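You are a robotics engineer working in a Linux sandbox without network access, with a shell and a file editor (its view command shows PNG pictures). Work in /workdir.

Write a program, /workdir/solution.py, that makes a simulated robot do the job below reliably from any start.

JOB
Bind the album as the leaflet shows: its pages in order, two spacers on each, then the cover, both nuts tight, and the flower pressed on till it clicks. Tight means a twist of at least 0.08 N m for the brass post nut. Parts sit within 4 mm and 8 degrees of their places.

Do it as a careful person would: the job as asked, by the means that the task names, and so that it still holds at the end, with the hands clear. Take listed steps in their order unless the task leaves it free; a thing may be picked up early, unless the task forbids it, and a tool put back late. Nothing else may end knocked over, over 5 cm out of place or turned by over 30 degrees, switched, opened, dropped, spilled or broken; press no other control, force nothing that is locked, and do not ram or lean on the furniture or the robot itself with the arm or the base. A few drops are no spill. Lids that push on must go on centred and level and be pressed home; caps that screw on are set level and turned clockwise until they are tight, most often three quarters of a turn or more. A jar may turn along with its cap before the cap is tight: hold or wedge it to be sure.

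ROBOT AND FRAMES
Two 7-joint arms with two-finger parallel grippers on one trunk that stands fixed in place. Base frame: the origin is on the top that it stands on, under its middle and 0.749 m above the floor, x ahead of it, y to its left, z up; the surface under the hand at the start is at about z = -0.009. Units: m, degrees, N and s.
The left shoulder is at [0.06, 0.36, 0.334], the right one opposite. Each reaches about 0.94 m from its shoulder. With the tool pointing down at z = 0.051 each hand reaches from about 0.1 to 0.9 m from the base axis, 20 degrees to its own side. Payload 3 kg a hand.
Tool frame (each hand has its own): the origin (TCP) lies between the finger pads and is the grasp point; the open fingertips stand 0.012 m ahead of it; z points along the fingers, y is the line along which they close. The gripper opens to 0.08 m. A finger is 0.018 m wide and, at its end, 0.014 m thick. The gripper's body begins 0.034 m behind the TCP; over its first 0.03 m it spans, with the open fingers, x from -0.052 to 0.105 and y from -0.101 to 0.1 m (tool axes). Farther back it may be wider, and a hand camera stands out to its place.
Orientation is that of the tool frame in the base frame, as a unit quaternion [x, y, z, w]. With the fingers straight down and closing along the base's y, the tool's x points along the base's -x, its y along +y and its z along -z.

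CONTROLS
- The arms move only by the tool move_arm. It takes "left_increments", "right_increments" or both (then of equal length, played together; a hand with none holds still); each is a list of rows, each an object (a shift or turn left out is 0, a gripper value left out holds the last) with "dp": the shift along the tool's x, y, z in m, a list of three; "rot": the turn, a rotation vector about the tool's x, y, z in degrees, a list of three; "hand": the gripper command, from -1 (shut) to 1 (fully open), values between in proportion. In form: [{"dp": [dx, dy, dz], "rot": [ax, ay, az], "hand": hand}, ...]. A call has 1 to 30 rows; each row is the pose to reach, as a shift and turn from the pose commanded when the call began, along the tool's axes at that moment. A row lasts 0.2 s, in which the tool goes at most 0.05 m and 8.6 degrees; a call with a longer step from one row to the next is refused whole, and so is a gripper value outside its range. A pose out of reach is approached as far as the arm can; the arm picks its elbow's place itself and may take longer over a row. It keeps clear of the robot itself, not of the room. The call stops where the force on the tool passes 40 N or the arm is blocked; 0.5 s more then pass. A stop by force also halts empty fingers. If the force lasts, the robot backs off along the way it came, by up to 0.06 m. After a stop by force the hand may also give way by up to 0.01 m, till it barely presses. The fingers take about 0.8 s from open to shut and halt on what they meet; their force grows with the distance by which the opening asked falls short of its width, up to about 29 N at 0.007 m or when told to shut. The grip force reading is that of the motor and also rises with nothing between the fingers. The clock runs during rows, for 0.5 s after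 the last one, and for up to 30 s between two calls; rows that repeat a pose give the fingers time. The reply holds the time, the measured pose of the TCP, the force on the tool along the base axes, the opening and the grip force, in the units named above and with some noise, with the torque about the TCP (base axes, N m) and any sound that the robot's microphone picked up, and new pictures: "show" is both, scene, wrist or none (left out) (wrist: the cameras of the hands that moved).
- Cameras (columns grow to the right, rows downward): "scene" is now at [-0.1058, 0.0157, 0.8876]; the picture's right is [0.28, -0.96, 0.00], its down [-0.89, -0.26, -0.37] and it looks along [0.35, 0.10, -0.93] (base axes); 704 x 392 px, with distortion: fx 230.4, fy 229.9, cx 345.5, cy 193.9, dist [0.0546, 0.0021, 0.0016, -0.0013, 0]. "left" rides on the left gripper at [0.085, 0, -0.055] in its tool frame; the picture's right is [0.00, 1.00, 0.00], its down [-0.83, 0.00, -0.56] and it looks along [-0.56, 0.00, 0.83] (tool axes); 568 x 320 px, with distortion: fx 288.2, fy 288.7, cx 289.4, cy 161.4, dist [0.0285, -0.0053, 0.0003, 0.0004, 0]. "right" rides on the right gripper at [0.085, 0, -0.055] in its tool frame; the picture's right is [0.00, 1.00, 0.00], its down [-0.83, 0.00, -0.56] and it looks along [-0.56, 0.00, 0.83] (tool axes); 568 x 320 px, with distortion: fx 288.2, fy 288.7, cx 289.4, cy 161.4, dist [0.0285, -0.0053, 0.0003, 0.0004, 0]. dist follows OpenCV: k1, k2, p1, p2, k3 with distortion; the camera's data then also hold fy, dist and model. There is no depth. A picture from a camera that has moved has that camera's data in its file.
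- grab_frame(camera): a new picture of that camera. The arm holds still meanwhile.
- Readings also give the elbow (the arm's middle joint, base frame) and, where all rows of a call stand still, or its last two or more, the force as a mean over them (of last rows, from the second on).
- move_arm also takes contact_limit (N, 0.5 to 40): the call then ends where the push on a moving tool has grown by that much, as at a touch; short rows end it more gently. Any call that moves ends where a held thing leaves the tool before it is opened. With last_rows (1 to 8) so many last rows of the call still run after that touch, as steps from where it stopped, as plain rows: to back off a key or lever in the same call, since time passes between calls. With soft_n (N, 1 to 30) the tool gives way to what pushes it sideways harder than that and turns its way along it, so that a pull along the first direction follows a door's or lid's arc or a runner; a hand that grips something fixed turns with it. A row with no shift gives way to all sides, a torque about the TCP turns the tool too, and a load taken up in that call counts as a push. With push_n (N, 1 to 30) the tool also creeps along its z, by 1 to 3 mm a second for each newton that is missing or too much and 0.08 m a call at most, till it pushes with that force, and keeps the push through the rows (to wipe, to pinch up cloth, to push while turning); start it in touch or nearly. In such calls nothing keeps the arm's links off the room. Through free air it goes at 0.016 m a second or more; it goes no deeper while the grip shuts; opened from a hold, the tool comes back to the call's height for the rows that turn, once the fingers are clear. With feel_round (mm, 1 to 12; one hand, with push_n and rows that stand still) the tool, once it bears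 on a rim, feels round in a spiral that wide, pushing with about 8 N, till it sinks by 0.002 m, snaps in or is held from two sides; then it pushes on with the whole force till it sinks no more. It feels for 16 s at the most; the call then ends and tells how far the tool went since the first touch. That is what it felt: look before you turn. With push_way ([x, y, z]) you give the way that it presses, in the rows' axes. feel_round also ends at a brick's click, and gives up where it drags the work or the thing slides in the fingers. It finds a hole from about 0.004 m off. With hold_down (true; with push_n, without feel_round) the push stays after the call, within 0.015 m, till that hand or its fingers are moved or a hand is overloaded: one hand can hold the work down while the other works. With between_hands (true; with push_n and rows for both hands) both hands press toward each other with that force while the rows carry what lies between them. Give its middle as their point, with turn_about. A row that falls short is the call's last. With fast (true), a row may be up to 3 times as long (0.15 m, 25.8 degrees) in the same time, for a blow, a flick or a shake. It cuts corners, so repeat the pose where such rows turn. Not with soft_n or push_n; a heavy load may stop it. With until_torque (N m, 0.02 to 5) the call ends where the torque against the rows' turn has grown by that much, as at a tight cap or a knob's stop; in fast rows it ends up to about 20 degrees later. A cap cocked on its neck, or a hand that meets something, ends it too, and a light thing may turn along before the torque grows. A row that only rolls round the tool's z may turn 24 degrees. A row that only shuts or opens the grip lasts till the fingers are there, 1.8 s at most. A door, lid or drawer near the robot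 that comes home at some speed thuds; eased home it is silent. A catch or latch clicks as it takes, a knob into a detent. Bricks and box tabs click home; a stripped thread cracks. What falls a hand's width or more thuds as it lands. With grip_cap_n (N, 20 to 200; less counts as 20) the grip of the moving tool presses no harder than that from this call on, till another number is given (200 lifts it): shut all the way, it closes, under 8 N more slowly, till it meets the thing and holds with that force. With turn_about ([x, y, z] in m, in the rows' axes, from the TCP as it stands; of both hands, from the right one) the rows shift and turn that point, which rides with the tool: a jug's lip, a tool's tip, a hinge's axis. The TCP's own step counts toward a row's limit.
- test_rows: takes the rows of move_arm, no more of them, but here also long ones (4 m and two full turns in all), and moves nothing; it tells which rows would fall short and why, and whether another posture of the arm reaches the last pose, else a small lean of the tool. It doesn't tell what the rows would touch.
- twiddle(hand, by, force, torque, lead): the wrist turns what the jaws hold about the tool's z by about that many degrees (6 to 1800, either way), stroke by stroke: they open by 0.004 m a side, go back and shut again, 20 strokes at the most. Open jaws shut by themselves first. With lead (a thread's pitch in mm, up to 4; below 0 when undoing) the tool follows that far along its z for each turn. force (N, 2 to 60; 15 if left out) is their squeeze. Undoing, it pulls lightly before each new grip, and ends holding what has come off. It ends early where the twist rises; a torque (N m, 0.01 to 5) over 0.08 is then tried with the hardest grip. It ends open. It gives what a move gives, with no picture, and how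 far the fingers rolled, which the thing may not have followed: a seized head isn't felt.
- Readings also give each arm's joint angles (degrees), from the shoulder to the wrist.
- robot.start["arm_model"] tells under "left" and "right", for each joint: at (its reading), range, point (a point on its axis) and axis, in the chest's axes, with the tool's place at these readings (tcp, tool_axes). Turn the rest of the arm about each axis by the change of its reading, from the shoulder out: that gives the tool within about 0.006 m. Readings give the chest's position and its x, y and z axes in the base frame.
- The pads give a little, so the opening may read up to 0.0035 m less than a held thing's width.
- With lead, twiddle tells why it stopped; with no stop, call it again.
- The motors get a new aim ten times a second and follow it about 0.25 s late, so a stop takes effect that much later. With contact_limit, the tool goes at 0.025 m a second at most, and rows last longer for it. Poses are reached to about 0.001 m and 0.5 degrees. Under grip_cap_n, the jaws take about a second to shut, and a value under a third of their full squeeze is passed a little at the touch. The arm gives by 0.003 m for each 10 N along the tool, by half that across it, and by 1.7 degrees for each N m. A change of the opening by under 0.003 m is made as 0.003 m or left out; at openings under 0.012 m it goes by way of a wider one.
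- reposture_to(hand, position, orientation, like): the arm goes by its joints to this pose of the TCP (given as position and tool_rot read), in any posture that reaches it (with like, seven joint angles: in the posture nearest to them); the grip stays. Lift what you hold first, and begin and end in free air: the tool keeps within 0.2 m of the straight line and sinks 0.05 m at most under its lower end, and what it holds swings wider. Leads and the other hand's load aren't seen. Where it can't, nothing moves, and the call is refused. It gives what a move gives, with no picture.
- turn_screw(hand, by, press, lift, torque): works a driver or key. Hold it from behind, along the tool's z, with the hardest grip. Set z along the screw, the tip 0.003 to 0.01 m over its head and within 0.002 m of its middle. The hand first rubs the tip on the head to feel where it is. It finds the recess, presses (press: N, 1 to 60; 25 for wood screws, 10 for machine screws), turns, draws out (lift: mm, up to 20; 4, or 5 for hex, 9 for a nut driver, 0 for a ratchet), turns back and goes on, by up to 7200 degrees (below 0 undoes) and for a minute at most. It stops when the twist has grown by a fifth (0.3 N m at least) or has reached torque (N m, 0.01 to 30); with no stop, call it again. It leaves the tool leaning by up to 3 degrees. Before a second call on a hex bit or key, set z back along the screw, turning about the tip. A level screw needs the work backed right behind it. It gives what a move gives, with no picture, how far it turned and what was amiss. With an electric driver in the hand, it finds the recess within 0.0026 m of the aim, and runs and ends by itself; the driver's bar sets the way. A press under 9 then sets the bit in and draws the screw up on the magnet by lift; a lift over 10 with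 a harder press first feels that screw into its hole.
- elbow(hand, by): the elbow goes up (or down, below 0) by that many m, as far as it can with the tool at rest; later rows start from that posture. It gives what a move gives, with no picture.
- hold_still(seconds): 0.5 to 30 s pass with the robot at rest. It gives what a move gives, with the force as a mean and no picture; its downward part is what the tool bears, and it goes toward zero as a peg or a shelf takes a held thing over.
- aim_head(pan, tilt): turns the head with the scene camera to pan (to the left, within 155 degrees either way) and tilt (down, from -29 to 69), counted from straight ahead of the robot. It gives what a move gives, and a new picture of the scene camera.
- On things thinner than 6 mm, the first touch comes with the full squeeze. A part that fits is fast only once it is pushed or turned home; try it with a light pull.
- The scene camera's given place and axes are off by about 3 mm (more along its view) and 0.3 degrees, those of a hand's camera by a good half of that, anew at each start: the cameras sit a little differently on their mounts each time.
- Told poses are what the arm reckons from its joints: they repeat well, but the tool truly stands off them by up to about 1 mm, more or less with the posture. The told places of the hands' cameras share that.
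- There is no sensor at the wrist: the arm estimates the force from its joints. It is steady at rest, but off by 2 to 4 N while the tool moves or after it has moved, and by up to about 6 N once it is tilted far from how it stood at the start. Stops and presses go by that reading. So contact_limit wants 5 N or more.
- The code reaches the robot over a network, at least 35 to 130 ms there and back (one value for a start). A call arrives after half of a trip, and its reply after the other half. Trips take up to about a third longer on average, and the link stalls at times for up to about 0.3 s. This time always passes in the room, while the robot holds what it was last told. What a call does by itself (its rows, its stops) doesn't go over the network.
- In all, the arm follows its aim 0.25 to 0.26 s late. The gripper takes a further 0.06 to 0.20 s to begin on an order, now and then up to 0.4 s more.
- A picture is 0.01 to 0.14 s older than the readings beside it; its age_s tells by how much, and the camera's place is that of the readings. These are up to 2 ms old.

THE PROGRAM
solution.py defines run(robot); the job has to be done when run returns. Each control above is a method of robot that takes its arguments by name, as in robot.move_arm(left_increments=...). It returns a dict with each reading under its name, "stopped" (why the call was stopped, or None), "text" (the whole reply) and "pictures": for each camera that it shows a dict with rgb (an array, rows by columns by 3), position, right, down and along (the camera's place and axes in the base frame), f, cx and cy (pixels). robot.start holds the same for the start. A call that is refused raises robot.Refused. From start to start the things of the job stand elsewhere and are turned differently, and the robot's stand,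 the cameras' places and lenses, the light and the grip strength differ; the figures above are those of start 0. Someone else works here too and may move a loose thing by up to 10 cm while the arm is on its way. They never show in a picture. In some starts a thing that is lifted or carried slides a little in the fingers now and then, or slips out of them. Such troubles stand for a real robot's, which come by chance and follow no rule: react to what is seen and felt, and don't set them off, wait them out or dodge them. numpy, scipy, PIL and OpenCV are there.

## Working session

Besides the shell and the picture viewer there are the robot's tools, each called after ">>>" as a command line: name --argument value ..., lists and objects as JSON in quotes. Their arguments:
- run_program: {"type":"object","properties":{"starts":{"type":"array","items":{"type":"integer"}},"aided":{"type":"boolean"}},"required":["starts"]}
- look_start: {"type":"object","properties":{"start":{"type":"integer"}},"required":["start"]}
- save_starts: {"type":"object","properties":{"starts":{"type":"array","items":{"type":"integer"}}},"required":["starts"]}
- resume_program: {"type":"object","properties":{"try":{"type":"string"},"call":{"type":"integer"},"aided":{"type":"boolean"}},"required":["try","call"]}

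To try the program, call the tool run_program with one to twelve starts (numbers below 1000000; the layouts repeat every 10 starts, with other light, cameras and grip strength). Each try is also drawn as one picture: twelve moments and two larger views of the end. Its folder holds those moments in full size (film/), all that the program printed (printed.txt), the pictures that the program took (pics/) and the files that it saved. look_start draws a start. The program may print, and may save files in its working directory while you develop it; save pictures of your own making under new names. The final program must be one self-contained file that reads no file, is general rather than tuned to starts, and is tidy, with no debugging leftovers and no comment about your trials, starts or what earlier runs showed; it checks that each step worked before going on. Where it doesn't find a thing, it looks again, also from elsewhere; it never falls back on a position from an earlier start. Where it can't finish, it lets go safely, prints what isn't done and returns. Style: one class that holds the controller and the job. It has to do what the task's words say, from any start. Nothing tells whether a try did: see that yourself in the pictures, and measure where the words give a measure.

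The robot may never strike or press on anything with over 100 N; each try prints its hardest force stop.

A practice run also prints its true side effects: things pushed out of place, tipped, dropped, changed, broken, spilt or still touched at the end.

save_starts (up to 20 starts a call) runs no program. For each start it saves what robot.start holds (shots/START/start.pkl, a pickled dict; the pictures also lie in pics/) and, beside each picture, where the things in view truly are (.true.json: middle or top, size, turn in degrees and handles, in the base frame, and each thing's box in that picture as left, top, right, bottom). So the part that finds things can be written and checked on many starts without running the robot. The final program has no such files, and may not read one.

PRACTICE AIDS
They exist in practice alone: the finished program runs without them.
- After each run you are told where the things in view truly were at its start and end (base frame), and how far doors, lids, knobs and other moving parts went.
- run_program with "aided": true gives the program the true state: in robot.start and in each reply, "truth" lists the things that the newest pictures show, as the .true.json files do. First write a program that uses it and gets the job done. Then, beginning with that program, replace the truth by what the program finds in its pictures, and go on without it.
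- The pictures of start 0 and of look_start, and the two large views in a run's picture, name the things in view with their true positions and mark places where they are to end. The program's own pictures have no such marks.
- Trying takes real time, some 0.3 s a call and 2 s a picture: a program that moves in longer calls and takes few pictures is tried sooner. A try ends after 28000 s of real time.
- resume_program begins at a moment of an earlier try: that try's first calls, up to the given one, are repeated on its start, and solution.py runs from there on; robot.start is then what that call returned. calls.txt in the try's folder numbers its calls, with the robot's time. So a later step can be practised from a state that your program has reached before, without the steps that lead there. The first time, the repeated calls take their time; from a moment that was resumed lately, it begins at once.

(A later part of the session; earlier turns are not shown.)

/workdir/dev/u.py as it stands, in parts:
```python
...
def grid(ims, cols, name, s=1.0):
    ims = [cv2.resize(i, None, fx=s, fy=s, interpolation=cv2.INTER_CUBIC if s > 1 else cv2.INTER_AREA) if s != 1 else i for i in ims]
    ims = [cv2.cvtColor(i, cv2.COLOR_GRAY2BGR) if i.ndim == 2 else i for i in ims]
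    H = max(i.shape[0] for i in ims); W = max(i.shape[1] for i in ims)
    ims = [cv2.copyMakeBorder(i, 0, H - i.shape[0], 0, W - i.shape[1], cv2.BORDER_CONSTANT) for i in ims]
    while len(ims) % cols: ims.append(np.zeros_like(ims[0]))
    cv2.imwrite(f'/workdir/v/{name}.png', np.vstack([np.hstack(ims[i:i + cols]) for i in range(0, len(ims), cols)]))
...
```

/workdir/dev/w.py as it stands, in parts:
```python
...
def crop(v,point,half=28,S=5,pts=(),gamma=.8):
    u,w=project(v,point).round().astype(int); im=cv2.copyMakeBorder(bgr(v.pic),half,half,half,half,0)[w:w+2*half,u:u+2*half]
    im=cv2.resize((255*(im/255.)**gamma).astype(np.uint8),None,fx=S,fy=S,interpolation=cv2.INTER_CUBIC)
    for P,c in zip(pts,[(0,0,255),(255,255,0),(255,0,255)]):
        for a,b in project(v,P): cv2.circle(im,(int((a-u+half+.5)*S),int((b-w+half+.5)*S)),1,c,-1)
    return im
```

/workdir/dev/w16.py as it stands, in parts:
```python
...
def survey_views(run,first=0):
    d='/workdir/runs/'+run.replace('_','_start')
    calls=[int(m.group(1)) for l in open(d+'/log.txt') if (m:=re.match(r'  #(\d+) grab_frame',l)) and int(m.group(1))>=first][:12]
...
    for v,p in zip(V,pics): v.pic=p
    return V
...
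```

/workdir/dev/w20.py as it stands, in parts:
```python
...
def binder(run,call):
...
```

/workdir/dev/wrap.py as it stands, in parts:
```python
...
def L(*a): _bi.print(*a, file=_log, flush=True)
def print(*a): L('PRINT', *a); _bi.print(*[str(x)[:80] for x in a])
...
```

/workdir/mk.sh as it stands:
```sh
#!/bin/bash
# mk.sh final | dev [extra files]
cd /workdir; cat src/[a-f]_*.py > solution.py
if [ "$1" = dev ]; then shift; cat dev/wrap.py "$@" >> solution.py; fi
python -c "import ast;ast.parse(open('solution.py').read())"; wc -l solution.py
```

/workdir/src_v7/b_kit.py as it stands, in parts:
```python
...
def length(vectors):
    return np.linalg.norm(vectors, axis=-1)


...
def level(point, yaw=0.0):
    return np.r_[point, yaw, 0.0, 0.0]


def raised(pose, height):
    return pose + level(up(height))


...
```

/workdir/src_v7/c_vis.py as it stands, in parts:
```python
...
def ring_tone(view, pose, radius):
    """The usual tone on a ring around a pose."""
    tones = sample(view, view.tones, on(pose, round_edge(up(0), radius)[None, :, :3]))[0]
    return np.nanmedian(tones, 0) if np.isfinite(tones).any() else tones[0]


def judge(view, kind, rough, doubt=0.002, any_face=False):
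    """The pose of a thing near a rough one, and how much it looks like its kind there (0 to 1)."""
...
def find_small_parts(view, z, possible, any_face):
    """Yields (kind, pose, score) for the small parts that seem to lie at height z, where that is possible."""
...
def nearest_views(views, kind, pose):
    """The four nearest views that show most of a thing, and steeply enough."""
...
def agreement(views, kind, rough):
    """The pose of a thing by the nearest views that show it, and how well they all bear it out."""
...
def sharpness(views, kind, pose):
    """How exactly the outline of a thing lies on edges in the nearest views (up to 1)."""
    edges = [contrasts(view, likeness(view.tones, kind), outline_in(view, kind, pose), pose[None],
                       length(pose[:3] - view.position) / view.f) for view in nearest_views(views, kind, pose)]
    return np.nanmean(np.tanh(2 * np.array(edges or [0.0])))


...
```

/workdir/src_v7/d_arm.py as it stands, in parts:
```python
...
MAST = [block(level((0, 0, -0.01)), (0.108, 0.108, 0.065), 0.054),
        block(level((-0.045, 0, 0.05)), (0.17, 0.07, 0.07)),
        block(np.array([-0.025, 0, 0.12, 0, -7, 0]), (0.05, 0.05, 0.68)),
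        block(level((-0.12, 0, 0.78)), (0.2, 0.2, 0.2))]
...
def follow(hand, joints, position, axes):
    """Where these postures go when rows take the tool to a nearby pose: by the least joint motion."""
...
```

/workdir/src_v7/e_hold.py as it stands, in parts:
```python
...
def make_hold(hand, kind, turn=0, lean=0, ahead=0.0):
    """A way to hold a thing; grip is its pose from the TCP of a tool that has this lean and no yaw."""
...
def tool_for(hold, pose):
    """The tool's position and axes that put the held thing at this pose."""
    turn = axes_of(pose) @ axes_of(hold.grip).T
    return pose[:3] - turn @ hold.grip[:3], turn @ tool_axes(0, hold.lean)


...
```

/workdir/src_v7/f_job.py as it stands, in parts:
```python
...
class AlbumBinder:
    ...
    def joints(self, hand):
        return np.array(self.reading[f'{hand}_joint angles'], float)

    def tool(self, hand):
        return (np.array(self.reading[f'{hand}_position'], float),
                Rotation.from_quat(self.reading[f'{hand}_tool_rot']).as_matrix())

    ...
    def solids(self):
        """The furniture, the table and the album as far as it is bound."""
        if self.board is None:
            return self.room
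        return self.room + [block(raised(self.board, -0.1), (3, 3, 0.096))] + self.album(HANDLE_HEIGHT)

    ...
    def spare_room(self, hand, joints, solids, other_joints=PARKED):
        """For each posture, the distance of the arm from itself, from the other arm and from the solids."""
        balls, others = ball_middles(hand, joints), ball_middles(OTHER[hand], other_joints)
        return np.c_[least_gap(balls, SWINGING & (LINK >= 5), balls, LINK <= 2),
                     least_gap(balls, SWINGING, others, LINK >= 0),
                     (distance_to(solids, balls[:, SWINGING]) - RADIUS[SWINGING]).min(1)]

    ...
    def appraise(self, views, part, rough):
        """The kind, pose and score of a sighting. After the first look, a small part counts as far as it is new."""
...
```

```bash
cd /workdir && W=300 ./lg 031_106 666 680; echo; W=300 ./lg 029_96 622 636
```

```text
 #666 grab_frame left
 fit spacer [392.23 483.9 50.85 63.39 0. 0. ] d [-1.46 -0.29 0. 0. 0. 0. ] sup 0.90/0.87 vis 1.00 med 0.94
ADD spacer [-52. -26. 52.] [call 666 t 998.4 cpu 191]
PICK left spacer turn 0 lean 55 [135.7 277.68 -1.15 315. 0. 0. ] cost 1.16 [call 666 t 998.4 cpu 193]
 #667 rep left {} t 1002.8 [219. 194.4 113.8] F [0.3, -0.3, -0.8] T 0.1 gap 0.0257 q [ 38 9 8 150 0 76 1] 
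 #668 left {n: 1, hand: -0.4} t 1003.6 [219.4 194.4 113.7] F [0.1, -0.2, -0.7] T 0.08 gap 0.0257 q [ 38 9 8 150 0 76 1] 
 #669 grab_frame left
 fit spacer [135.61 279.41 -1.15 315. 0. 0. ] d [-0.09 1.73 -0. 0. 0. 0. ] sup 1.00/1.00 vis 1.00 med 0.87
 #670 left {n: 5, dp: [1.7, 1.2, 120.9]} t 1005.4 [149.1 266.8 45.8] F [-1.4, -1.0, -0.3] T -0.14 gap 0.0257 q [ 37 15 7 164 -2 56 2] 
 #671 grab_frame left
 fit spacer [137.31 278.48 -1.15 315. 0. 0. ] d [ 1.71 -0.93 0. 0. 0. 0. ] sup 0.87/0.80 vis 1.00 med 0.69
 #672 left {cl: 9, n: 8, dp: [-15.9, -0.1, 25.5]} t 1007.6 [141.8 273.1 23.3] F [-0.6, -0.8, -1.0] T 0.11 gap 0.0257 q [ 38 20 7 164 -3 51 3] TEXT left hand out of reach, approached as far as the arm can: row 8 (row 8: the arm would meet the robots body; short by 0.005 m and 0.0 degrees) 
 #673 left {n: 1, dp: [-1.2, -0.0, -1.6]} t 1008.4 [143.5 272. 23.3] F [-0.8, -1.6, -0.6] T 0.03 gap 0.0257 q [ 37 20 7 164 -3 51 3] 
 #674 left {cl: 9, n: 2, dp: [-4.1, -0.5, 2.9]} t 1009.4 [143.6 270.9 18.2] F [-0.4, 0.6, 0.9] T 0.22 gap 0.0257 q [ 37 21 6 164 -3 50 3] 
 #675 left {cl: 7, n: 13, dp: [-6.0, 0.9, 10.5]} t 1011.1 [142.4 272.7 15.5] F [-0.6, -0.1, -1.7] T 0.09 gap 0.0257 q [ 37 22 6 164 -4 50 3] STOP stopped in row 6 the force on the tool changed by as much as was asked; the commanded pose now lies on the rows line, as far along as the tool got
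 #676 left {n: 1, dp: [1.8, 0.5, 2.4]} t 1011.9 [142.5 273.4 15.7] F [-0.2, -2.0, -1.7] T -0.01 gap 0.0257 q [ 37 22 6 164 -4 50 3] 
 #677 left {n: 1, hand: -1.0} t 1013.1 [142.5 273.4 15.7] F [-0.1, -2.0, -2.1] T -0.01 gap 0.0 q [ 37 22 6 164 -4 49 3] 
 #678 left {n: 1, hand: -0.4} t 1014.5 [142.5 273.4 15.7] F [-0.2, -1.9, -2.0] T 0.0 gap 0.0259 q [ 37 22 6 164 -4 49 3] 
 #679 left {n: 4, dp: [16.0, -0.0, -29.5]} t 1015.8 [152.7 263.5 45.2] F [-1.4, -0.5, -2.3] T 0.0 gap 0.0259 q [ 37 15 8 164 -2 56 2] 
 #680 left {n: 6, dp: [-0.0, -0.2, -119.9]} t 1017.6 [221.8 193.4 113.9] F [-0.2, 0.4, -1.2] T 0.22 gap 0.0259 q [ 36 10 9 149 -1 76 1] 
PRINT Trouble with the near spacer on the orange page: the fingers did not get the spacer
ADD spacer [-52. -26. 52.] [call 680 t 1017.6 cpu 193]
SURVEY begins

 #622 grab_frame left
 fit spacer [ 394.69 485.71 51.05 -117.01 0. 0. ] d [ 1.35 1.63 0. -0. 0. 0. ] sup 0.83/0.80 vis 1.00 med 0.78
ADD spacer [-52. -26. 52.] [call 622 t 875.8 cpu 117]
PICK left spacer turn 0 lean 56 [136.46 280.35 -0.95 315. 0. 0. ] cost 0.73 [call 622 t 875.8 cpu 120]
 #623 rep left {} t 879.3 [432.4 415.5 154. ] F [0.6, 0.2, 0.6] T 0.02 gap 0.0255 q [ -8 -9 -1 160 -1 28 -125] 
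 #624 rep left {} t 883.0 [209.1 207.5 113.8] F [1.8, 3.7, 1.2] T 0.43 gap 0.0255 q [ 40 8 6 152 0 76 1] 
 #625 left {n: 1, hand: -0.4} t 883.8 [209.2 207.6 113.7] F [1.6, 3.6, 1.2] T 0.41 gap 0.0255 q [ 40 8 6 152 0 76 1] 
 #626 grab_frame left
 fit spacer [136.44 280.27 -0.95 315. 0. 0. ] d [-0.02 -0.07 0. 0. 0. 0. ] sup 1.00/1.00 vis 1.00 med 0.77
 #627 left {n: 5, dp: [-0.0, -0.1, 118.1]} t 885.4 [143.4 273.5 51.5] F [-0.6, 0.9, 0.3] T 0.09 gap 0.0255 q [ 39 13 6 166 -2 57 2] TEXT left hand out of reach, approached as far as the arm can: row 5 (row 5: the arm would meet the robots body; short by 0.006 m and 0.0 degrees) 
 #628 grab_frame left
 fit spacer [137.21 278.83 -0.95 315. 0. 0. ] d [ 0.77 -1.44 0. 0. 0. 0. ] sup 0.93/0.80 vis 1.00 med 0.62
 #629 left {cl: 9, n: 8, dp: [-23.7, -0.6, 20.0]} t 890.1 [140.3 275.7 21.3] F [0.6, 1.0, 0.4] T 0.11 gap 0.0255 q [127 51 -54 159 52 75 -41] 
 #630 left {cl: 7, n: 12, dp: [-9.9, -0.0, 6.1]} t 892.1 [140.8 274.9 16.4] F [0.7, 2.4, 3.0] T 0.16 gap 0.0255 q [126 51 -53 159 53 75 -41] STOP stopped in row 7 the force on the tool changed by as much as was asked; the commanded pose now lies on the rows line, as far along as the tool got
 #631 left {n: 1, dp: [1.1, 0.2, -0.3]} t 892.9 [140.8 274.9 16.4] F [0.7, 2.5, 2.8] T 0.17 gap 0.0255 q [126 51 -53 159 53 75 -41] 
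 #632 left {n: 1, hand: -1.0} t 893.8 [140.7 275.1 17.4] F [0.1, 2.8, 3.8] T 0.14 gap 0.0138 q [126 51 -54 159 53 75 -41] 
 #633 left {n: 3, dp: [24.9, 0.0, -16.7]} t 894.5 [140.7 275.1 17.4] F [0.1, 2.8, 4.0] T 0.13 gap 0.0138 q [126 51 -54 159 53 75 -41] TEXT left hand out of reach, approached as far as the arm can: row 1 (row 1: the arm would meet the robots body; short by 0.01 m and 0.0 degrees) 
 #634 left {n: 7, dp: [24.9, 0.0, -136.4]} t 896.6 [211.2 205.6 114.2] F [-1.1, 2.5, 0.0] T 0.15 gap 0.0138 q [130 46 -75 149 34 90 -35] 
SET_DOWN [call 634 t 896.6 cpu 120]
 #635 rep left {} t 899.9 [271.1 101.8 174.6] F [-0.6, 1.2, 1.5] T 0.01 gap 0.0138 q [ 92 8 -43 137 8 81 -20] 
 #636 rep left {} t 901.6 [326.3 -6.2 113.3] F [0.2, 3.7, 1.7] T 0.34 gap 0.0138 q [ 63 38 -8 101 0 98 -6] 
```

```bash
cd /workdir && grep -E "^PICK .* lean (5[0-9])" runs/031_*/log.txt | sed 's/runs.031_start//; s/.log.txt//; s/  */ /g' | cut -c1-130; n=$(grep -E "^PICK right nut turn 0 lean 5" runs/031_start108/log.txt | sed 's/.*call \([0-9]*\).*/\1/'); W=250 ./lg 031_108 $((n+1)) $((n+15)); echo; W=250 ./lg 031_114 733 757
```

```text
100:PICK left yellow turn 288 lean 55 [ 58.8 202.02 -0.9 -100.96 0. 0. ] cost 1.51 [call 131 t 226.4 cpu 66]
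102:PICK left spacer turn 0 lean 55 [ 73.77 -14.52 -5.9 345. 0. 0. ] cost 2.61 [call 523 t 793.4 cpu 108]
104:PICK left yellow turn 216 lean 55 [ 201.33 418.3 -6.6 -132.76 0. 0. ] cost 0.49 [call 190 t 353.9 cpu 146]
104:PICK left spacer turn 0 lean 55 [325.28 335.12 -6.6 75. 0. 0. ] cost 3.39 [call 287 t 491.0 cpu 156]
105:PICK right spacer turn 0 lean 55 [ 168.75 -405.73 -2.3 345. 0. 0. ] cost 0.54 [call 615 t 917.0 cpu 173]
106:PICK left yellow turn 216 lean 51 [ 194.81 454.41 -1.2 -106.37 0. 0. ] cost 0.46 [call 199 t 324.8 cpu 75]
106:PICK left spacer turn 0 lean 55 [135.7 277.68 -1.15 315. 0. 0. ] cost 1.16 [call 666 t 998.4 cpu 193]
106:PICK left spacer turn 0 lean 57 [126.68 287.72 -1.1 330. 0. 0. ] cost 4.63 [call 711 t 1055.0 cpu 213]
106:PICK left spacer turn 0 lean 57 [127.56 287.02 -1.1 315. 0. 0. ] cost 4.04 [call 812 t 1217.0 cpu 250]
106:PICK left spacer turn 0 lean 57 [127.43 287.31 -1.1 315. 0. 0. ] cost 4.15 [call 865 t 1308.5 cpu 276]
108:PICK right nut turn 0 lean 55 [ 158.81 -400.61 -6.31 345. 0. 0. ] cost 2.95 [call 720 t 1175.5 cpu 150]
112:PICK left spacer turn 0 lean 55 [ 72.46 -15.35 -9.4 345. 0. 0. ] cost 2.70 [call 787 t 1296.9 cpu 394]
114:PICK left yellow turn 216 lean 55 [ 201.07 416.8 -5.42 -132.38 0. 0. ] cost 0.51 [call 218 t 394.0 cpu 156]
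114:PICK left spacer turn 0 lean 55 [324.04 334.94 -5.4 75. 0. 0. ] cost 3.40 [call 315 t 529.0 cpu 166]
 #721 rep right {} t 1180.3 [ 481.9 -205.4 170.2] F [0.9, -0.2, -0.2] T 0.01 gap 0.033 q [ 30 0 -10 147 0 34 -25] 
 #722 rep right {} t 1183.3 [ 272. -430.4 108.3] F [0.9, 0.8, 1.1] T -0.15 gap 0.033 q [-18 10 1 150 -2 75 0] 
 #723 right {n: 1, hand: -0.2} t 1184.1 [ 272. -430.4 108.3] F [0.9, 0.7, 1.1] T -0.16 gap 0.033 q [-18 10 1 150 -2 75 0] 
 #724 grab_frame right
 fit nut [ 157.44 -400.69 -6.31 345. 0. 0. ] d [-1.38 -0.08 0. 0. 0. 0. ] sup 1.00/1.00 vis 1.00 med 0.76
 #725 right {n: 5, dp: [0.5, -1.3, 119.9]} t 1185.8 [ 176.6 -406.5 40.3] F [-0.7, 0.0, 2.6] T -0.1 gap 0.033 q [-19 16 0 165 -4 54 0] 
 #726 grab_frame right
 fit nut [ 158.47 -400.72 -6.31 345. 0. 0. ] d [ 1.03 -0.03 0. 0. 0. 0. ] sup 1.00/1.00 vis 1.00 med 1.08
 #727 right {cl: 9, n: 8, dp: [-14.0, 1.0, 27.4]} t 1188.0 [ 166.7 -403.1 19.5] F [0.0, -0.1, 2.4] T -0.13 gap 0.033 q [-19 21 0 165 -4 49 0] TEXT right hand out of reach, approached as far as the arm can: row 7 (row 7: the arm would meet the robots 
 #728 right {n: 1, dp: [-1.1, -0.2, -1.6]} t 1188.8 [ 168.9 -404. 19.6] F [-0.7, 0.0, 1.7] T -0.2 gap 0.033 q [-19 21 0 165 -4 50 0] 
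 #729 right {cl: 9, n: 2, dp: [-5.1, 0.0, 4.0]} t 1189.9 [ 168.5 -403.7 12.8] F [-0.8, -0.1, 2.7] T -0.03 gap 0.033 q [-18 22 0 164 -4 48 0] 
 #730 right {cl: 7, n: 13, dp: [-5.4, 0.3, 10.9]} t 1191.8 [ 166.9 -403.1 10.4] F [-0.6, -0.2, 2.3] T -0.11 gap 0.033 q [-18 23 0 164 -4 48 0] STOP stopped in row 6 the force on the tool changed by as much as was asked; the commanded pose now lies on
 #731 right {n: 1, dp: [2.4, 0.1, 3.3]} t 1192.6 [ 166.1 -403.2 10.5] F [-0.3, 0.1, 1.6] T -0.13 gap 0.033 q [-18 23 0 164 -4 48 0] TEXT right hand out of reach, approached as far as the arm can: row 1 (row 1: the arm would meet the robots body; shor
 #732 right {n: 1, dp: [-1.1, -0.3, -1.6]} t 1193.4 [ 168.3 -403.9 10.4] F [-1.2, 0.0, 2.3] T -0.11 gap 0.033 q [-18 23 0 164 -4 48 0] 
 #733 right {n: 1, dp: [0.3, -0.1, 0.2]} t 1194.2 [ 167.5 -403.9 10.5] F [-0.4, 0.3, 0.6] T -0.12 gap 0.033 q [-19 23 0 164 -4 48 0] 
 #734 right {n: 1, hand: -1.0} t 1195.2 [ 167.6 -403.9 10.5] F [-0.5, 0.3, 0.7] T -0.1 gap 0.0201 q [-19 23 0 164 -4 48 0] 
 #735 right {n: 4, dp: [16.0, 0.0, -29.5]} t 1196.7 [ 181.7 -408.2 40.8] F [-0.6, 1.2, -1.0] T -0.31 gap 0.0201 q [-18 16 0 164 -3 55 0] 

 #733 rep left {} t 1192.5 [239.7 672.2 380.6] F [0.5, 0.8, -1.2] T -0.06 gap 0.031 q [-58 -36 -1 145 -1 70 1] 
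 #734 rep right {} t 1195.4 [ 504.6 -291.3 339.9] F [-0.5, -0.6, 0.3] T -0.01 gap 0.0259 q [ 8 -17 0 136 0 61 1] 
 #735 rep right {} t 1198.4 [201.9 268.9 109.9] F [-0.7, 0.4, 1.5] T -0.08 gap 0.0259 q [ 40 37 35 119 -3 14 -50] 
 #736 right {n: 1, hand: -0.2} t 1199.4 [201.9 268.9 109.8] F [-1.0, 0.0, 1.3] T -0.1 gap 0.032 q [ 40 37 35 119 -3 14 -50] 
 #737 grab_frame right
 fit nut [183.79 302.9 -5.26 120. 0. 0. ] d [0.91 1.45 0. 0. 0. 0. ] sup 1.00/1.00 vis 1.00 med 0.74
 #738 right {n: 4, dp: [-1.5, -1.1, 76.6]} t 1201.3 [186.3 298.5 40.8] F [0.4, -0.5, 0.7] T 0.2 gap 0.032 q [ 48 48 29 110 -6 11 -48] 
 #739 grab_frame right
 fit nut [182.58 304.02 -5.26 120. 0. 0. ] d [-1.21 1.13 0. 0. 0. 0. ] sup 1.00/0.70 vis 1.00 med 0.47
 #740 right {cl: 9, n: 7, dp: [5.4, 0.4, 27.2]} t 1203.4 [183.3 302.9 20.7] F [0.0, -0.6, 1.9] T 0.42 gap 0.032 q [ 50 51 28 108 -6 10 -48] TEXT right hand out of reach, approached as far as the arm can: row 7 (row 7: the arm would meet the robots bo
 #741 right {n: 1, dp: [-1.4, -1.3, 0.6]} t 1204.1 [183.3 302.9 20.8] F [0.1, -0.7, 1.8] T 0.41 gap 0.032 q [ 50 51 28 108 -6 10 -48] 
 #742 right {cl: 9, n: 2, dp: [1.5, -1.3, 6.9]} t 1204.9 [183.3 302.9 20.8] F [-0.2, -0.8, 1.8] T 0.4 gap 0.032 q [ 50 51 28 108 -6 10 -48] TEXT right hand out of reach, approached as far as the arm can: row 1 (row 1: the arm would meet the robots bo
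 #743 right {n: 1, dp: [-1.4, -1.3, 0.6]} t 1205.7 [183.3 302.9 20.8] F [-0.1, -0.6, 1.7] T 0.4 gap 0.032 q [ 50 51 28 108 -6 10 -48] 
 #744 right {cl: 9, n: 2, dp: [1.5, -1.3, 6.9]} t 1206.5 [183.3 302.9 20.8] F [0.1, -0.7, 1.9] T 0.42 gap 0.032 q [ 50 51 28 108 -6 10 -48] TEXT right hand out of reach, approached as far as the arm can: row 1 (row 1: the arm would meet the robots bo
 #745 right {n: 1, dp: [-1.4, -1.3, 0.6]} t 1207.2 [183.4 302.9 20.8] F [0.0, -0.6, 1.9] T 0.41 gap 0.032 q [ 50 51 28 108 -6 10 -48] 
 #746 right {cl: 9, n: 2, dp: [1.5, -1.2, 6.9]} t 1208.0 [183.3 302.9 20.8] F [-0.1, -0.7, 2.1] T 0.41 gap 0.032 q [ 50 51 28 108 -6 10 -48] TEXT right hand out of reach, approached as far as the arm can: row 1 (row 1: the arm would meet the robots b
 #747 right {n: 1, dp: [-1.4, -1.3, 0.6]} t 1208.8 [183.4 302.9 20.8] F [0.2, -0.7, 1.6] T 0.42 gap 0.032 q [ 50 51 28 108 -6 10 -48] 
 #748 right {cl: 9, n: 2, dp: [1.5, -1.2, 6.9]} t 1209.5 [183.3 302.9 20.7] F [0.0, -0.7, 1.6] T 0.42 gap 0.032 q [ 50 51 28 108 -6 10 -48] TEXT right hand out of reach, approached as far as the arm can: row 1 (row 1: the arm would meet the robots bo
 #749 right {n: 1, dp: [-1.4, -1.3, 0.6]} t 1210.3 [183.3 302.9 20.8] F [0.1, -0.7, 1.9] T 0.41 gap 0.032 q [ 50 51 28 108 -6 10 -48] 
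 #750 right {cl: 9, n: 2, dp: [1.5, -1.3, 6.9]} t 1211.1 [183.3 302.9 20.8] F [-0.2, -0.5, 1.7] T 0.41 gap 0.032 q [ 50 51 28 108 -6 10 -48] TEXT right hand out of reach, approached as far as the arm can: row 1 (row 1: the arm would meet the robots b
 #751 right {n: 1, dp: [-1.4, -1.3, 0.6]} t 1211.9 [183.3 302.9 20.7] F [0.0, -0.6, 2.2] T 0.41 gap 0.032 q [ 50 51 28 108 -6 10 -48] 
 #752 right {cl: 9, n: 2, dp: [1.5, -1.3, 6.8]} t 1212.7 [183.3 302.9 20.8] F [-0.1, -0.6, 1.9] T 0.41 gap 0.032 q [ 50 51 28 108 -6 10 -48] TEXT right hand out of reach, approached as far as the arm can: row 1 (row 1: the arm would meet the robots b
 #753 right {n: 1, dp: [-1.4, -1.3, 0.6]} t 1213.4 [183.4 302.9 20.8] F [-0.2, -0.6, 1.7] T 0.4 gap 0.032 q [ 50 51 28 108 -6 10 -48] 
 #754 right {cl: 9, n: 2, dp: [1.5, -1.2, 6.9]} t 1214.2 [183.3 302.9 20.7] F [-0.1, -0.6, 1.7] T 0.41 gap 0.032 q [ 50 51 28 108 -6 10 -48] TEXT right hand out of reach, approached as far as the arm can: row 1 (row 1: the arm would meet the robots b
 #755 right {n: 1, dp: [-1.4, -1.3, 0.6]} t 1215.0 [183.4 302.9 20.7] F [0.2, -0.6, 1.7] T 0.41 gap 0.032 q [ 50 51 28 108 -6 10 -48] 
PRINT Trouble with the near nut: the fingers met something above the nut
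 #756 right {n: 4, dp: [-8.2, 0.1, -29.3]} t 1216.3 [185.4 298.8 49.6] F [0.1, 0.5, 1.4] T -0.07 gap 0.032 q [ 48 47 30 110 -6 11 -48] 
 #757 right {n: 4, dp: [-0.2, -0.3, -66.3]} t 1217.7 [198.7 274.7 110.1] F [0.5, 0.8, 1.3] T 0.11 gap 0.032 q [ 40 38 36 118 -4 15 -49] 
ADD nut [-52. -26. 63.] [call 757 t 1217.7 cpu 199]
SURVEY begins
```

```bash
cd /workdir && cat dev/x3.py; cat dev/w20.py; cat dev/w16.py | head -30; ls runs/031_start106/state_6*
```

```text
def experiment(d):
    p, a = d.tool('left'); L('RESULT', p, d.joints('left'))
    def test(name, shift, turn=(0, 0, 0)):
        r = d.robot.r.test_rows(left_increments=[{'dp': (np.array(shift) @ a).tolist(), 'rot': list(turn)}]); L('RESULT', name, shift, turn, r['text'][:200].replace('\n', ' | '))
    for s in ((.02, 0, 0), (.003, 0, 0), (.02, 0, .02), (.04, 0, .02), (0, 0, -.005), (0, -.02, 0), (0, .02, 0), (.015, -.015, 0), (.015, -.015, .015), (0, 0, .02), (-.01, -.01, 0)): test('s', s)
    for t in ((0, 5, 0), (0, -5, 0), (5, 0, 0), (-5, 0, 0)): test('t', (0, 0, 0), t)
# offline listing of small parts for a survey: RUN:CALL[:setbacks]
from w16 import *
class R:
    class Refused(Exception): pass
    start={}
def binder(run,call):
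    d=AlbumBinder(R)
    try: vars(d).update(state(run,call))
    except ValueError: vars(d).update(state('022_'+run.split('_')[1],0))
    if run[:3] in ('024','025') and call>200: d.done=max(d.done,1)
    d.pile=max([BOARD_FACE]+[p[2]+SIZE[k][2] for _,k,p in d.steps[:d.done] if k in SHEETS])
    from w19 import things
    d.first_look=SimpleNamespace(views=survey_views(run,0),places=[p for k,p in things(run) if k in SMALL_PARTS],sheets={k:p for k,p in things(run) if k in SHEETS}) if call else None
    return d
if __name__=='__main__':
  for a in sys.argv[1:]:
    run,call=a.split(':')[:2]; call=int(call); d=binder(run,call); d.setbacks=1; V=survey_views(run,call); d.things=[]; t=time.time()
    d.list_sheets(V); k=d.appraise; allf=[]
    def ap(*a):
        r=k(*a); allf.append(SimpleNamespace(kind=r[0],pose=r[1],score=r[2])); return r
    d.appraise=ap
    d.list_small_parts(V)
    show=lambda t:f"{t.kind}({t.pose[0]*1000:.0f},{t.pose[1]*1000:.0f},{(t.pose[2]-d.table)*1000:.0f}){t.score:.2f}"
    print(a,'cpu %.0f'%(time.time()-t),'cands',len(allf),'missing',[d.missing(p) for p in SMALL_PARTS],'LISTED',*[show(t) for t in d.things if t.kind not in SHEETS and (t.score<.97 or t.kind not in SMALL_PARTS or t.pose[2]>d.table+.002)],
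      '| REST',*[show(t) for t in sorted(allf,key=lambda t:-t.score) if .6<t.score<=1 and not any(length((t.pose-x.pose)[:2])==0 for x in d.things)][:4],flush=True)
from w import *
def survey_views(run,first=0):
    d='/workdir/runs/'+run.replace('_','_start')
    calls=[int(m.group(1)) for l in open(d+'/log.txt') if (m:=re.match(r'  #(\d+) grab_frame',l)) and int(m.group(1))>=first][:12]
    pics=[loadpic(picpath(run,c)) for c in calls]; me=[(mount_error_of(p),cast_of(p)) for p in (pics[:6],pics[6:])]
    V=[make_view(p,.08,*me[i//6]) for i,p in enumerate(pics)]
    for v,p in zip(V,pics): v.pic=p
    return V
if __name__=='__main__':
    V=survey_views('019_46'); ims=[]
    for P in (level((.3452,.2952,-.0096)),level((.220,.6318,-.0096))):
        for v in nearest_views(V,on(P,outline_of('spacer')[:,:3]*2)):
            p,s=judge(v,'spacer',P,.0007); f=ring_tone(v,raised(p,.008),.0053); print(s,f,ring_tone(v,raised(p,.008),.001)-f); ims.append(crop(v,P[:3],20,4))
    grid(ims,8,'a')
runs/031_start106/state_618.pkl
runs/031_start106/state_64.pkl
runs/031_start106/state_666.pkl
runs/031_start106/state_680.pkl
```

```bash
cd /workdir/dev && cat > w50.py <<'E'
from w20 import *
d=binder('031_114',760)
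print(d.spare_room('right',np.array([[50,51,28,108,-6,10,-48.]]),d.solids())*1000)
h=make_hold('right','nut',0,-25); p=level((.1826,.304,-.0053),120); P,A=tool_for(h,p)
q=follow('right',np.array([[50,51,28,108,-6,10,-48.]]),np.array([.1833,.3029,.0207]),A); print(d.spare_room('right',q,d.solids())*1000)
q=follow('right',q,P,A); print(d.spare_room('right',q,d.solids())*1000)
ims=[]
for run,call,P in (('031_114',757,(.183,.302,-.0053)),('031_114',863,(.183,.302,-.0053)),('031_102',0,(.2215,-.208,-.0058)),('031_102',647,(.2215,-.208,-.0058))):
    V=survey_views(run,call); P=level(P); print(run,call,'agreement',agreement(V,'nut',P)[1],'sharp',sharpness(V,'nut',agreement(V,'nut',P)[0]))
    d=binder(run,max(call,100))
    if call: print('   appraise',d.appraise(V,'nut',P))
    near=nearest_views(V,'nut',P)
    for v in (near+near[-1:]*4)[:4]: ims.append(crop(v,P[:3],24,4))
    for v in near:
        p,s=judge(v,'nut',P,.0007); f=ring_tone(v,raised(p,.011),.0073); 
        found=[round(x[2],2) for x in find_small_parts(v,P[2],lambda q:length((q-P[:3])[:2])<.015,call>0) if x[0]=='nut']
        print('   ',round(s,2),f,ring_tone(v,raised(p,.011),.001)-f,found)
grid(ims,8,'a')
E
OMP_NUM_THREADS=1 python w50.py
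```

```text
[[205.037  45.632  20.566]]
[[204.963  45.842  20.357]]
[[206.154  43.58   15.108]]
031_114 757 agreement 1.0 sharp 0.74532527
   appraise ('nut', array([ 0.183,  0.302, -0.004,  0.   ,  0.   ,  0.   ]), 1.0)
    1.0 [ 5.441 -0.151  0.113] [ 0.    -0.003  0.003] [1.0]
    1.0 [ 5.459 -0.153  0.053] [-0.001 -0.001  0.012] [1.0]
031_114 863 agreement 1.0 sharp 0.725791
   appraise ('nut', array([ 0.183,  0.301, -0.004,  0.   ,  0.   ,  0.   ]), 1.0)
    0.97 [ 5.323 -0.144  0.16 ] [ 0.    -0.018  0.008] [0.97]
    1.0 [ 5.258 -0.041  0.255] [-0.004  0.001  0.016] [1.0]
    1.0 [4.372 0.211 0.452] [-0.025  0.033  0.056] [1.0]
031_102 0 agreement 0.3333333333333333 sharp 0.7671631
    0.0 [ 5.445 -0.231  0.112] [-0.002 -0.001  0.005] [0.0]
    0.0 [ 5.495 -0.227 -0.054] [ 0.007 -0.001 -0.019] [0.0]
    1.0 [4.831 0.099 0.388] [-0.016  0.017  0.057] [1.0]
031_102 647 agreement 0.901269602879054 sharp 0.66719496
   appraise ('nut', array([ 0.222, -0.209, -0.004,  0.   ,  0.   ,  0.   ]), 0.4371291876874036)
    1.0 [ 5.379 -0.18   0.124] [-0.009 -0.018  0.029] [1.0]
    0.7 [ 5.464 -0.195 -0.029] [ 0.005 -0.003  0.002] [0.7]
    1.0 [4.88  0.095 0.392] [-0.017  0.018  0.05 ] [1.0]
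```

```bash
cd /workdir && cat runs/*/log.txt | grep -o "(row [0-9]*: [^;]*;" | sed 's/row [0-9]*//' | sort | uniq -c; cat runs/*/log.txt | grep "REFUSED" | sed 's/.*\] //' | cut -c1-150 | sed 's/[0-9.]\+/N/g' | sort | uniq -c | sort -rn | head; grep -c "out of reach" runs/031_*/log.txt | tr '\n' ' '; cat > dev/x4.py <<'E'
def experiment(d):
    hand = 'right'
    p, a = d.tool(hand); L('RESULT', p, d.joints(hand))
    for s in [(x, y, -.01) for x in (-.012, -.006, 0, .006, .012) for y in (-.012, -.006, 0, .006, .012)]:
        r = d.robot.r.test_rows(right_increments=[{'dp': (np.array(s) * (1, 1, 0) @ a).tolist()}, {'dp': (np.array(s) @ a).tolist()}])
        q = follow(hand, d.joints(hand)[None], p + s, a)
        L('RESULT', s, (d.spare_room(hand, q, MAST, d.joints('left'))[0, 1:] * 1000).round(1), r['text'][:170].replace('\n', ' | '))
E
./mk.sh dev dev/x4.py
```

```text
      5 (: joint 4 at its end (1 is at the shoulder);
      1 (: joint 4, 6 at its end (1 is at the shoulder);
      1 (: joint 4, 7 at its end (1 is at the shoulder);
      9 (: the arm is stretched;
    409 (: the arm would meet the robot's body;
     79 it found no way there; nothing moved
      5   #N REFUSED reposture_to right it found no way there; nothing moved
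runs/031_start100/log.txt:0 runs/031_start101/log.txt:0 runs/031_start102/log.txt:0 runs/031_start103/log.txt:1 runs/031_start104/log.txt:0 runs/031_start105/log.txt:0 runs/031_start106/log.txt:19 runs/031_start107/log.txt:0 runs/031_start108/log.txt:2 runs/031_start109/log.txt:0 runs/031_start112/log.txt:0 runs/031_start114/log.txt:8 1646 solution.py
```

>>> resume_program --try "031_start114" --call 741 --aided true

```text
start 114: the program ran to its end; ended at 1206 s after 25 calls; force stops 0; side effects: none; picture: runs/032_start114/film.png
truly, at the start (base frame, m): pink album page middle [0.521, 0.648, 0.0], turned -137.0 degrees; brown spacer middle [0.376, 0.374, -0.002], turned 11.0 degrees; yellow album page middle [0.201, 0.418, 0.0], turned -133.0 degrees; green album page middle [0.537, -0.149, 0.0], turned 161.0 degrees; brown spacer middle [0.325, 0.335, -0.002], turned -78.0 degrees; orange album page middle [0.341, 0.494, 0.0], turned -88.0 degrees; teal front cover middle [0.392, 0.031, 0.0], turned -81.0 degrees; brass post nut middle [0.136, -0.179, 0.0], turned 79.0 degrees; brass post nut middle [0.184, 0.302, 0.0], turned 5.0 degrees; white flower middle [0.34, -0.249, -0.001], turned 49.0 degrees; album leaflet middle [0.612, 0.297, 0.127], turned -87.0 degrees; teal back board middle [0.351, 0.243, 0.032], turned -90.0 degrees
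truly, at the end (base frame, m): pink album page middle [0.351, 0.242, 0.008], turned -90.0 degrees; brown spacer middle [0.324, 0.293, 0.009], turned -82.0 degrees; brown spacer middle [0.325, 0.294, 0.019], turned -56.0 degrees; orange album page middle [0.351, 0.243, 0.049], turned -90.0 degrees; teal front cover middle [0.351, 0.243, 0.059], turned -89.0 degrees; brass post nut middle [0.184, 0.302, 0.0], turned 5.0 degrees; white flower middle [0.34, -0.249, -0.001], turned 49.0 degrees; teal back board middle [0.351, 0.242, 0.032], turned -90.0 degrees; album leaflet middle [0.612, 0.297, 0.127], turned -87.0 degrees
```

```bash
cd /workdir && grep RESULT runs/032_start114/log.txt | sed 's/the arm would meet the robot.s body/BODY/g; s/right hand//; s/RESULT //' | cut -c1-150
```

```text
[0.1831 0.303  0.0206] [ 50.1  50.8  27.8 108.   -6.2   9.5 -48.3]
(-0.012, -0.012, -0.01) [ 43.3 111.4]  would fall short: row 1, 2 (row 1: BODY; short by 0.017 m and 0.0 degrees; no clear posture reaches the last po
(-0.012, -0.006, -0.01) [ 40.2 115.7]  would fall short: row 1, 2 (row 1: BODY; short by 0.013 m and 0.0 degrees; no clear posture reaches the last po
(-0.012, 0, -0.01) [ 37.4 120.2]  would fall short: row 1, 2 (row 1: BODY; short by 0.012 m and 0.0 degrees; no clear posture reaches the last pose fr
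(-0.012, 0.006, -0.01) [ 33.7 124.7]  would fall short: row 1, 2 (row 1: BODY; short by 0.013 m and 0.0 degrees; no clear posture reaches the last pos
(-0.012, 0.012, -0.01) [ 28.4 129.3]  would fall short: row 1, 2 (row 1: BODY; short by 0.017 m and 0.0 degrees; no clear posture reaches the last pos
(-0.006, -0.012, -0.01) [ 48.3 114.8]  would fall short: row 1, 2 (row 1: BODY; short by 0.013 m and 0.0 degrees; another posture of the arm reaches t
(-0.006, -0.006, -0.01) [ 45.4 119.1]  would fall short: row 1, 2 (row 1: BODY; short by 0.008 m and 0.0 degrees; no clear posture reaches the last po
(-0.006, 0, -0.01) [ 41.8 123.5]  would fall short: row 1, 2 (row 1: BODY; short by 0.006 m and 0.0 degrees; no clear posture reaches the last pose fr
(-0.006, 0.006, -0.01) [ 36.6 127.9]  would fall short: row 1, 2 (row 1: BODY; short by 0.008 m and 0.0 degrees; no clear posture reaches the last pos
(-0.006, 0.012, -0.01) [ 31.4 132.5]  would fall short: row 1, 2 (row 1: BODY; short by 0.013 m and 0.0 degrees; no clear posture reaches the last pos
(0, -0.012, -0.01) [ 53.4 118.3] every row is in reach
(0, -0.006, -0.01) [ 50.  122.6] every row is in reach
(0, 0, -0.01) [ 44.8 126.9] every row is in reach
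(0, 0.006, -0.01) [ 39.6 131.3]  would fall short: row 1, 2 (row 1: BODY; short by 0.006 m and 0.0 degrees; no clear posture reaches the last pose fro
(0, 0.012, -0.01) [ 34.6 135.8]  would fall short: row 1, 2 (row 1: BODY; short by 0.012 m and 0.0 degrees; no clear posture reaches the last pose fro
(0.006, -0.012, -0.01) [ 58.1 122. ] every row is in reach
(0.006, -0.006, -0.01) [ 53.  126.1] every row is in reach
(0.006, 0, -0.01) [ 47.9 130.4] every row is in reach
(0.006, 0.006, -0.01) [ 42.9 134.8] every row is in reach
(0.006, 0.012, -0.01) [ 38.  139.2]  would fall short: row 2 (row 2: BODY; short by 0.008 m and 0.0 degrees; no clear posture reaches the last pose fr
(0.012, -0.012, -0.01) [ 61.2 125.7] every row is in reach
(0.012, -0.006, -0.01) [ 56.2 129.8] every row is in reach
(0.012, 0, -0.01) [ 51.2 134. ] every row is in reach
(0.012, 0.006, -0.01) [ 46.4 138.3] every row is in reach
(0.012, 0.012, -0.01) [ 41.6 142.7] every row is in reach
```

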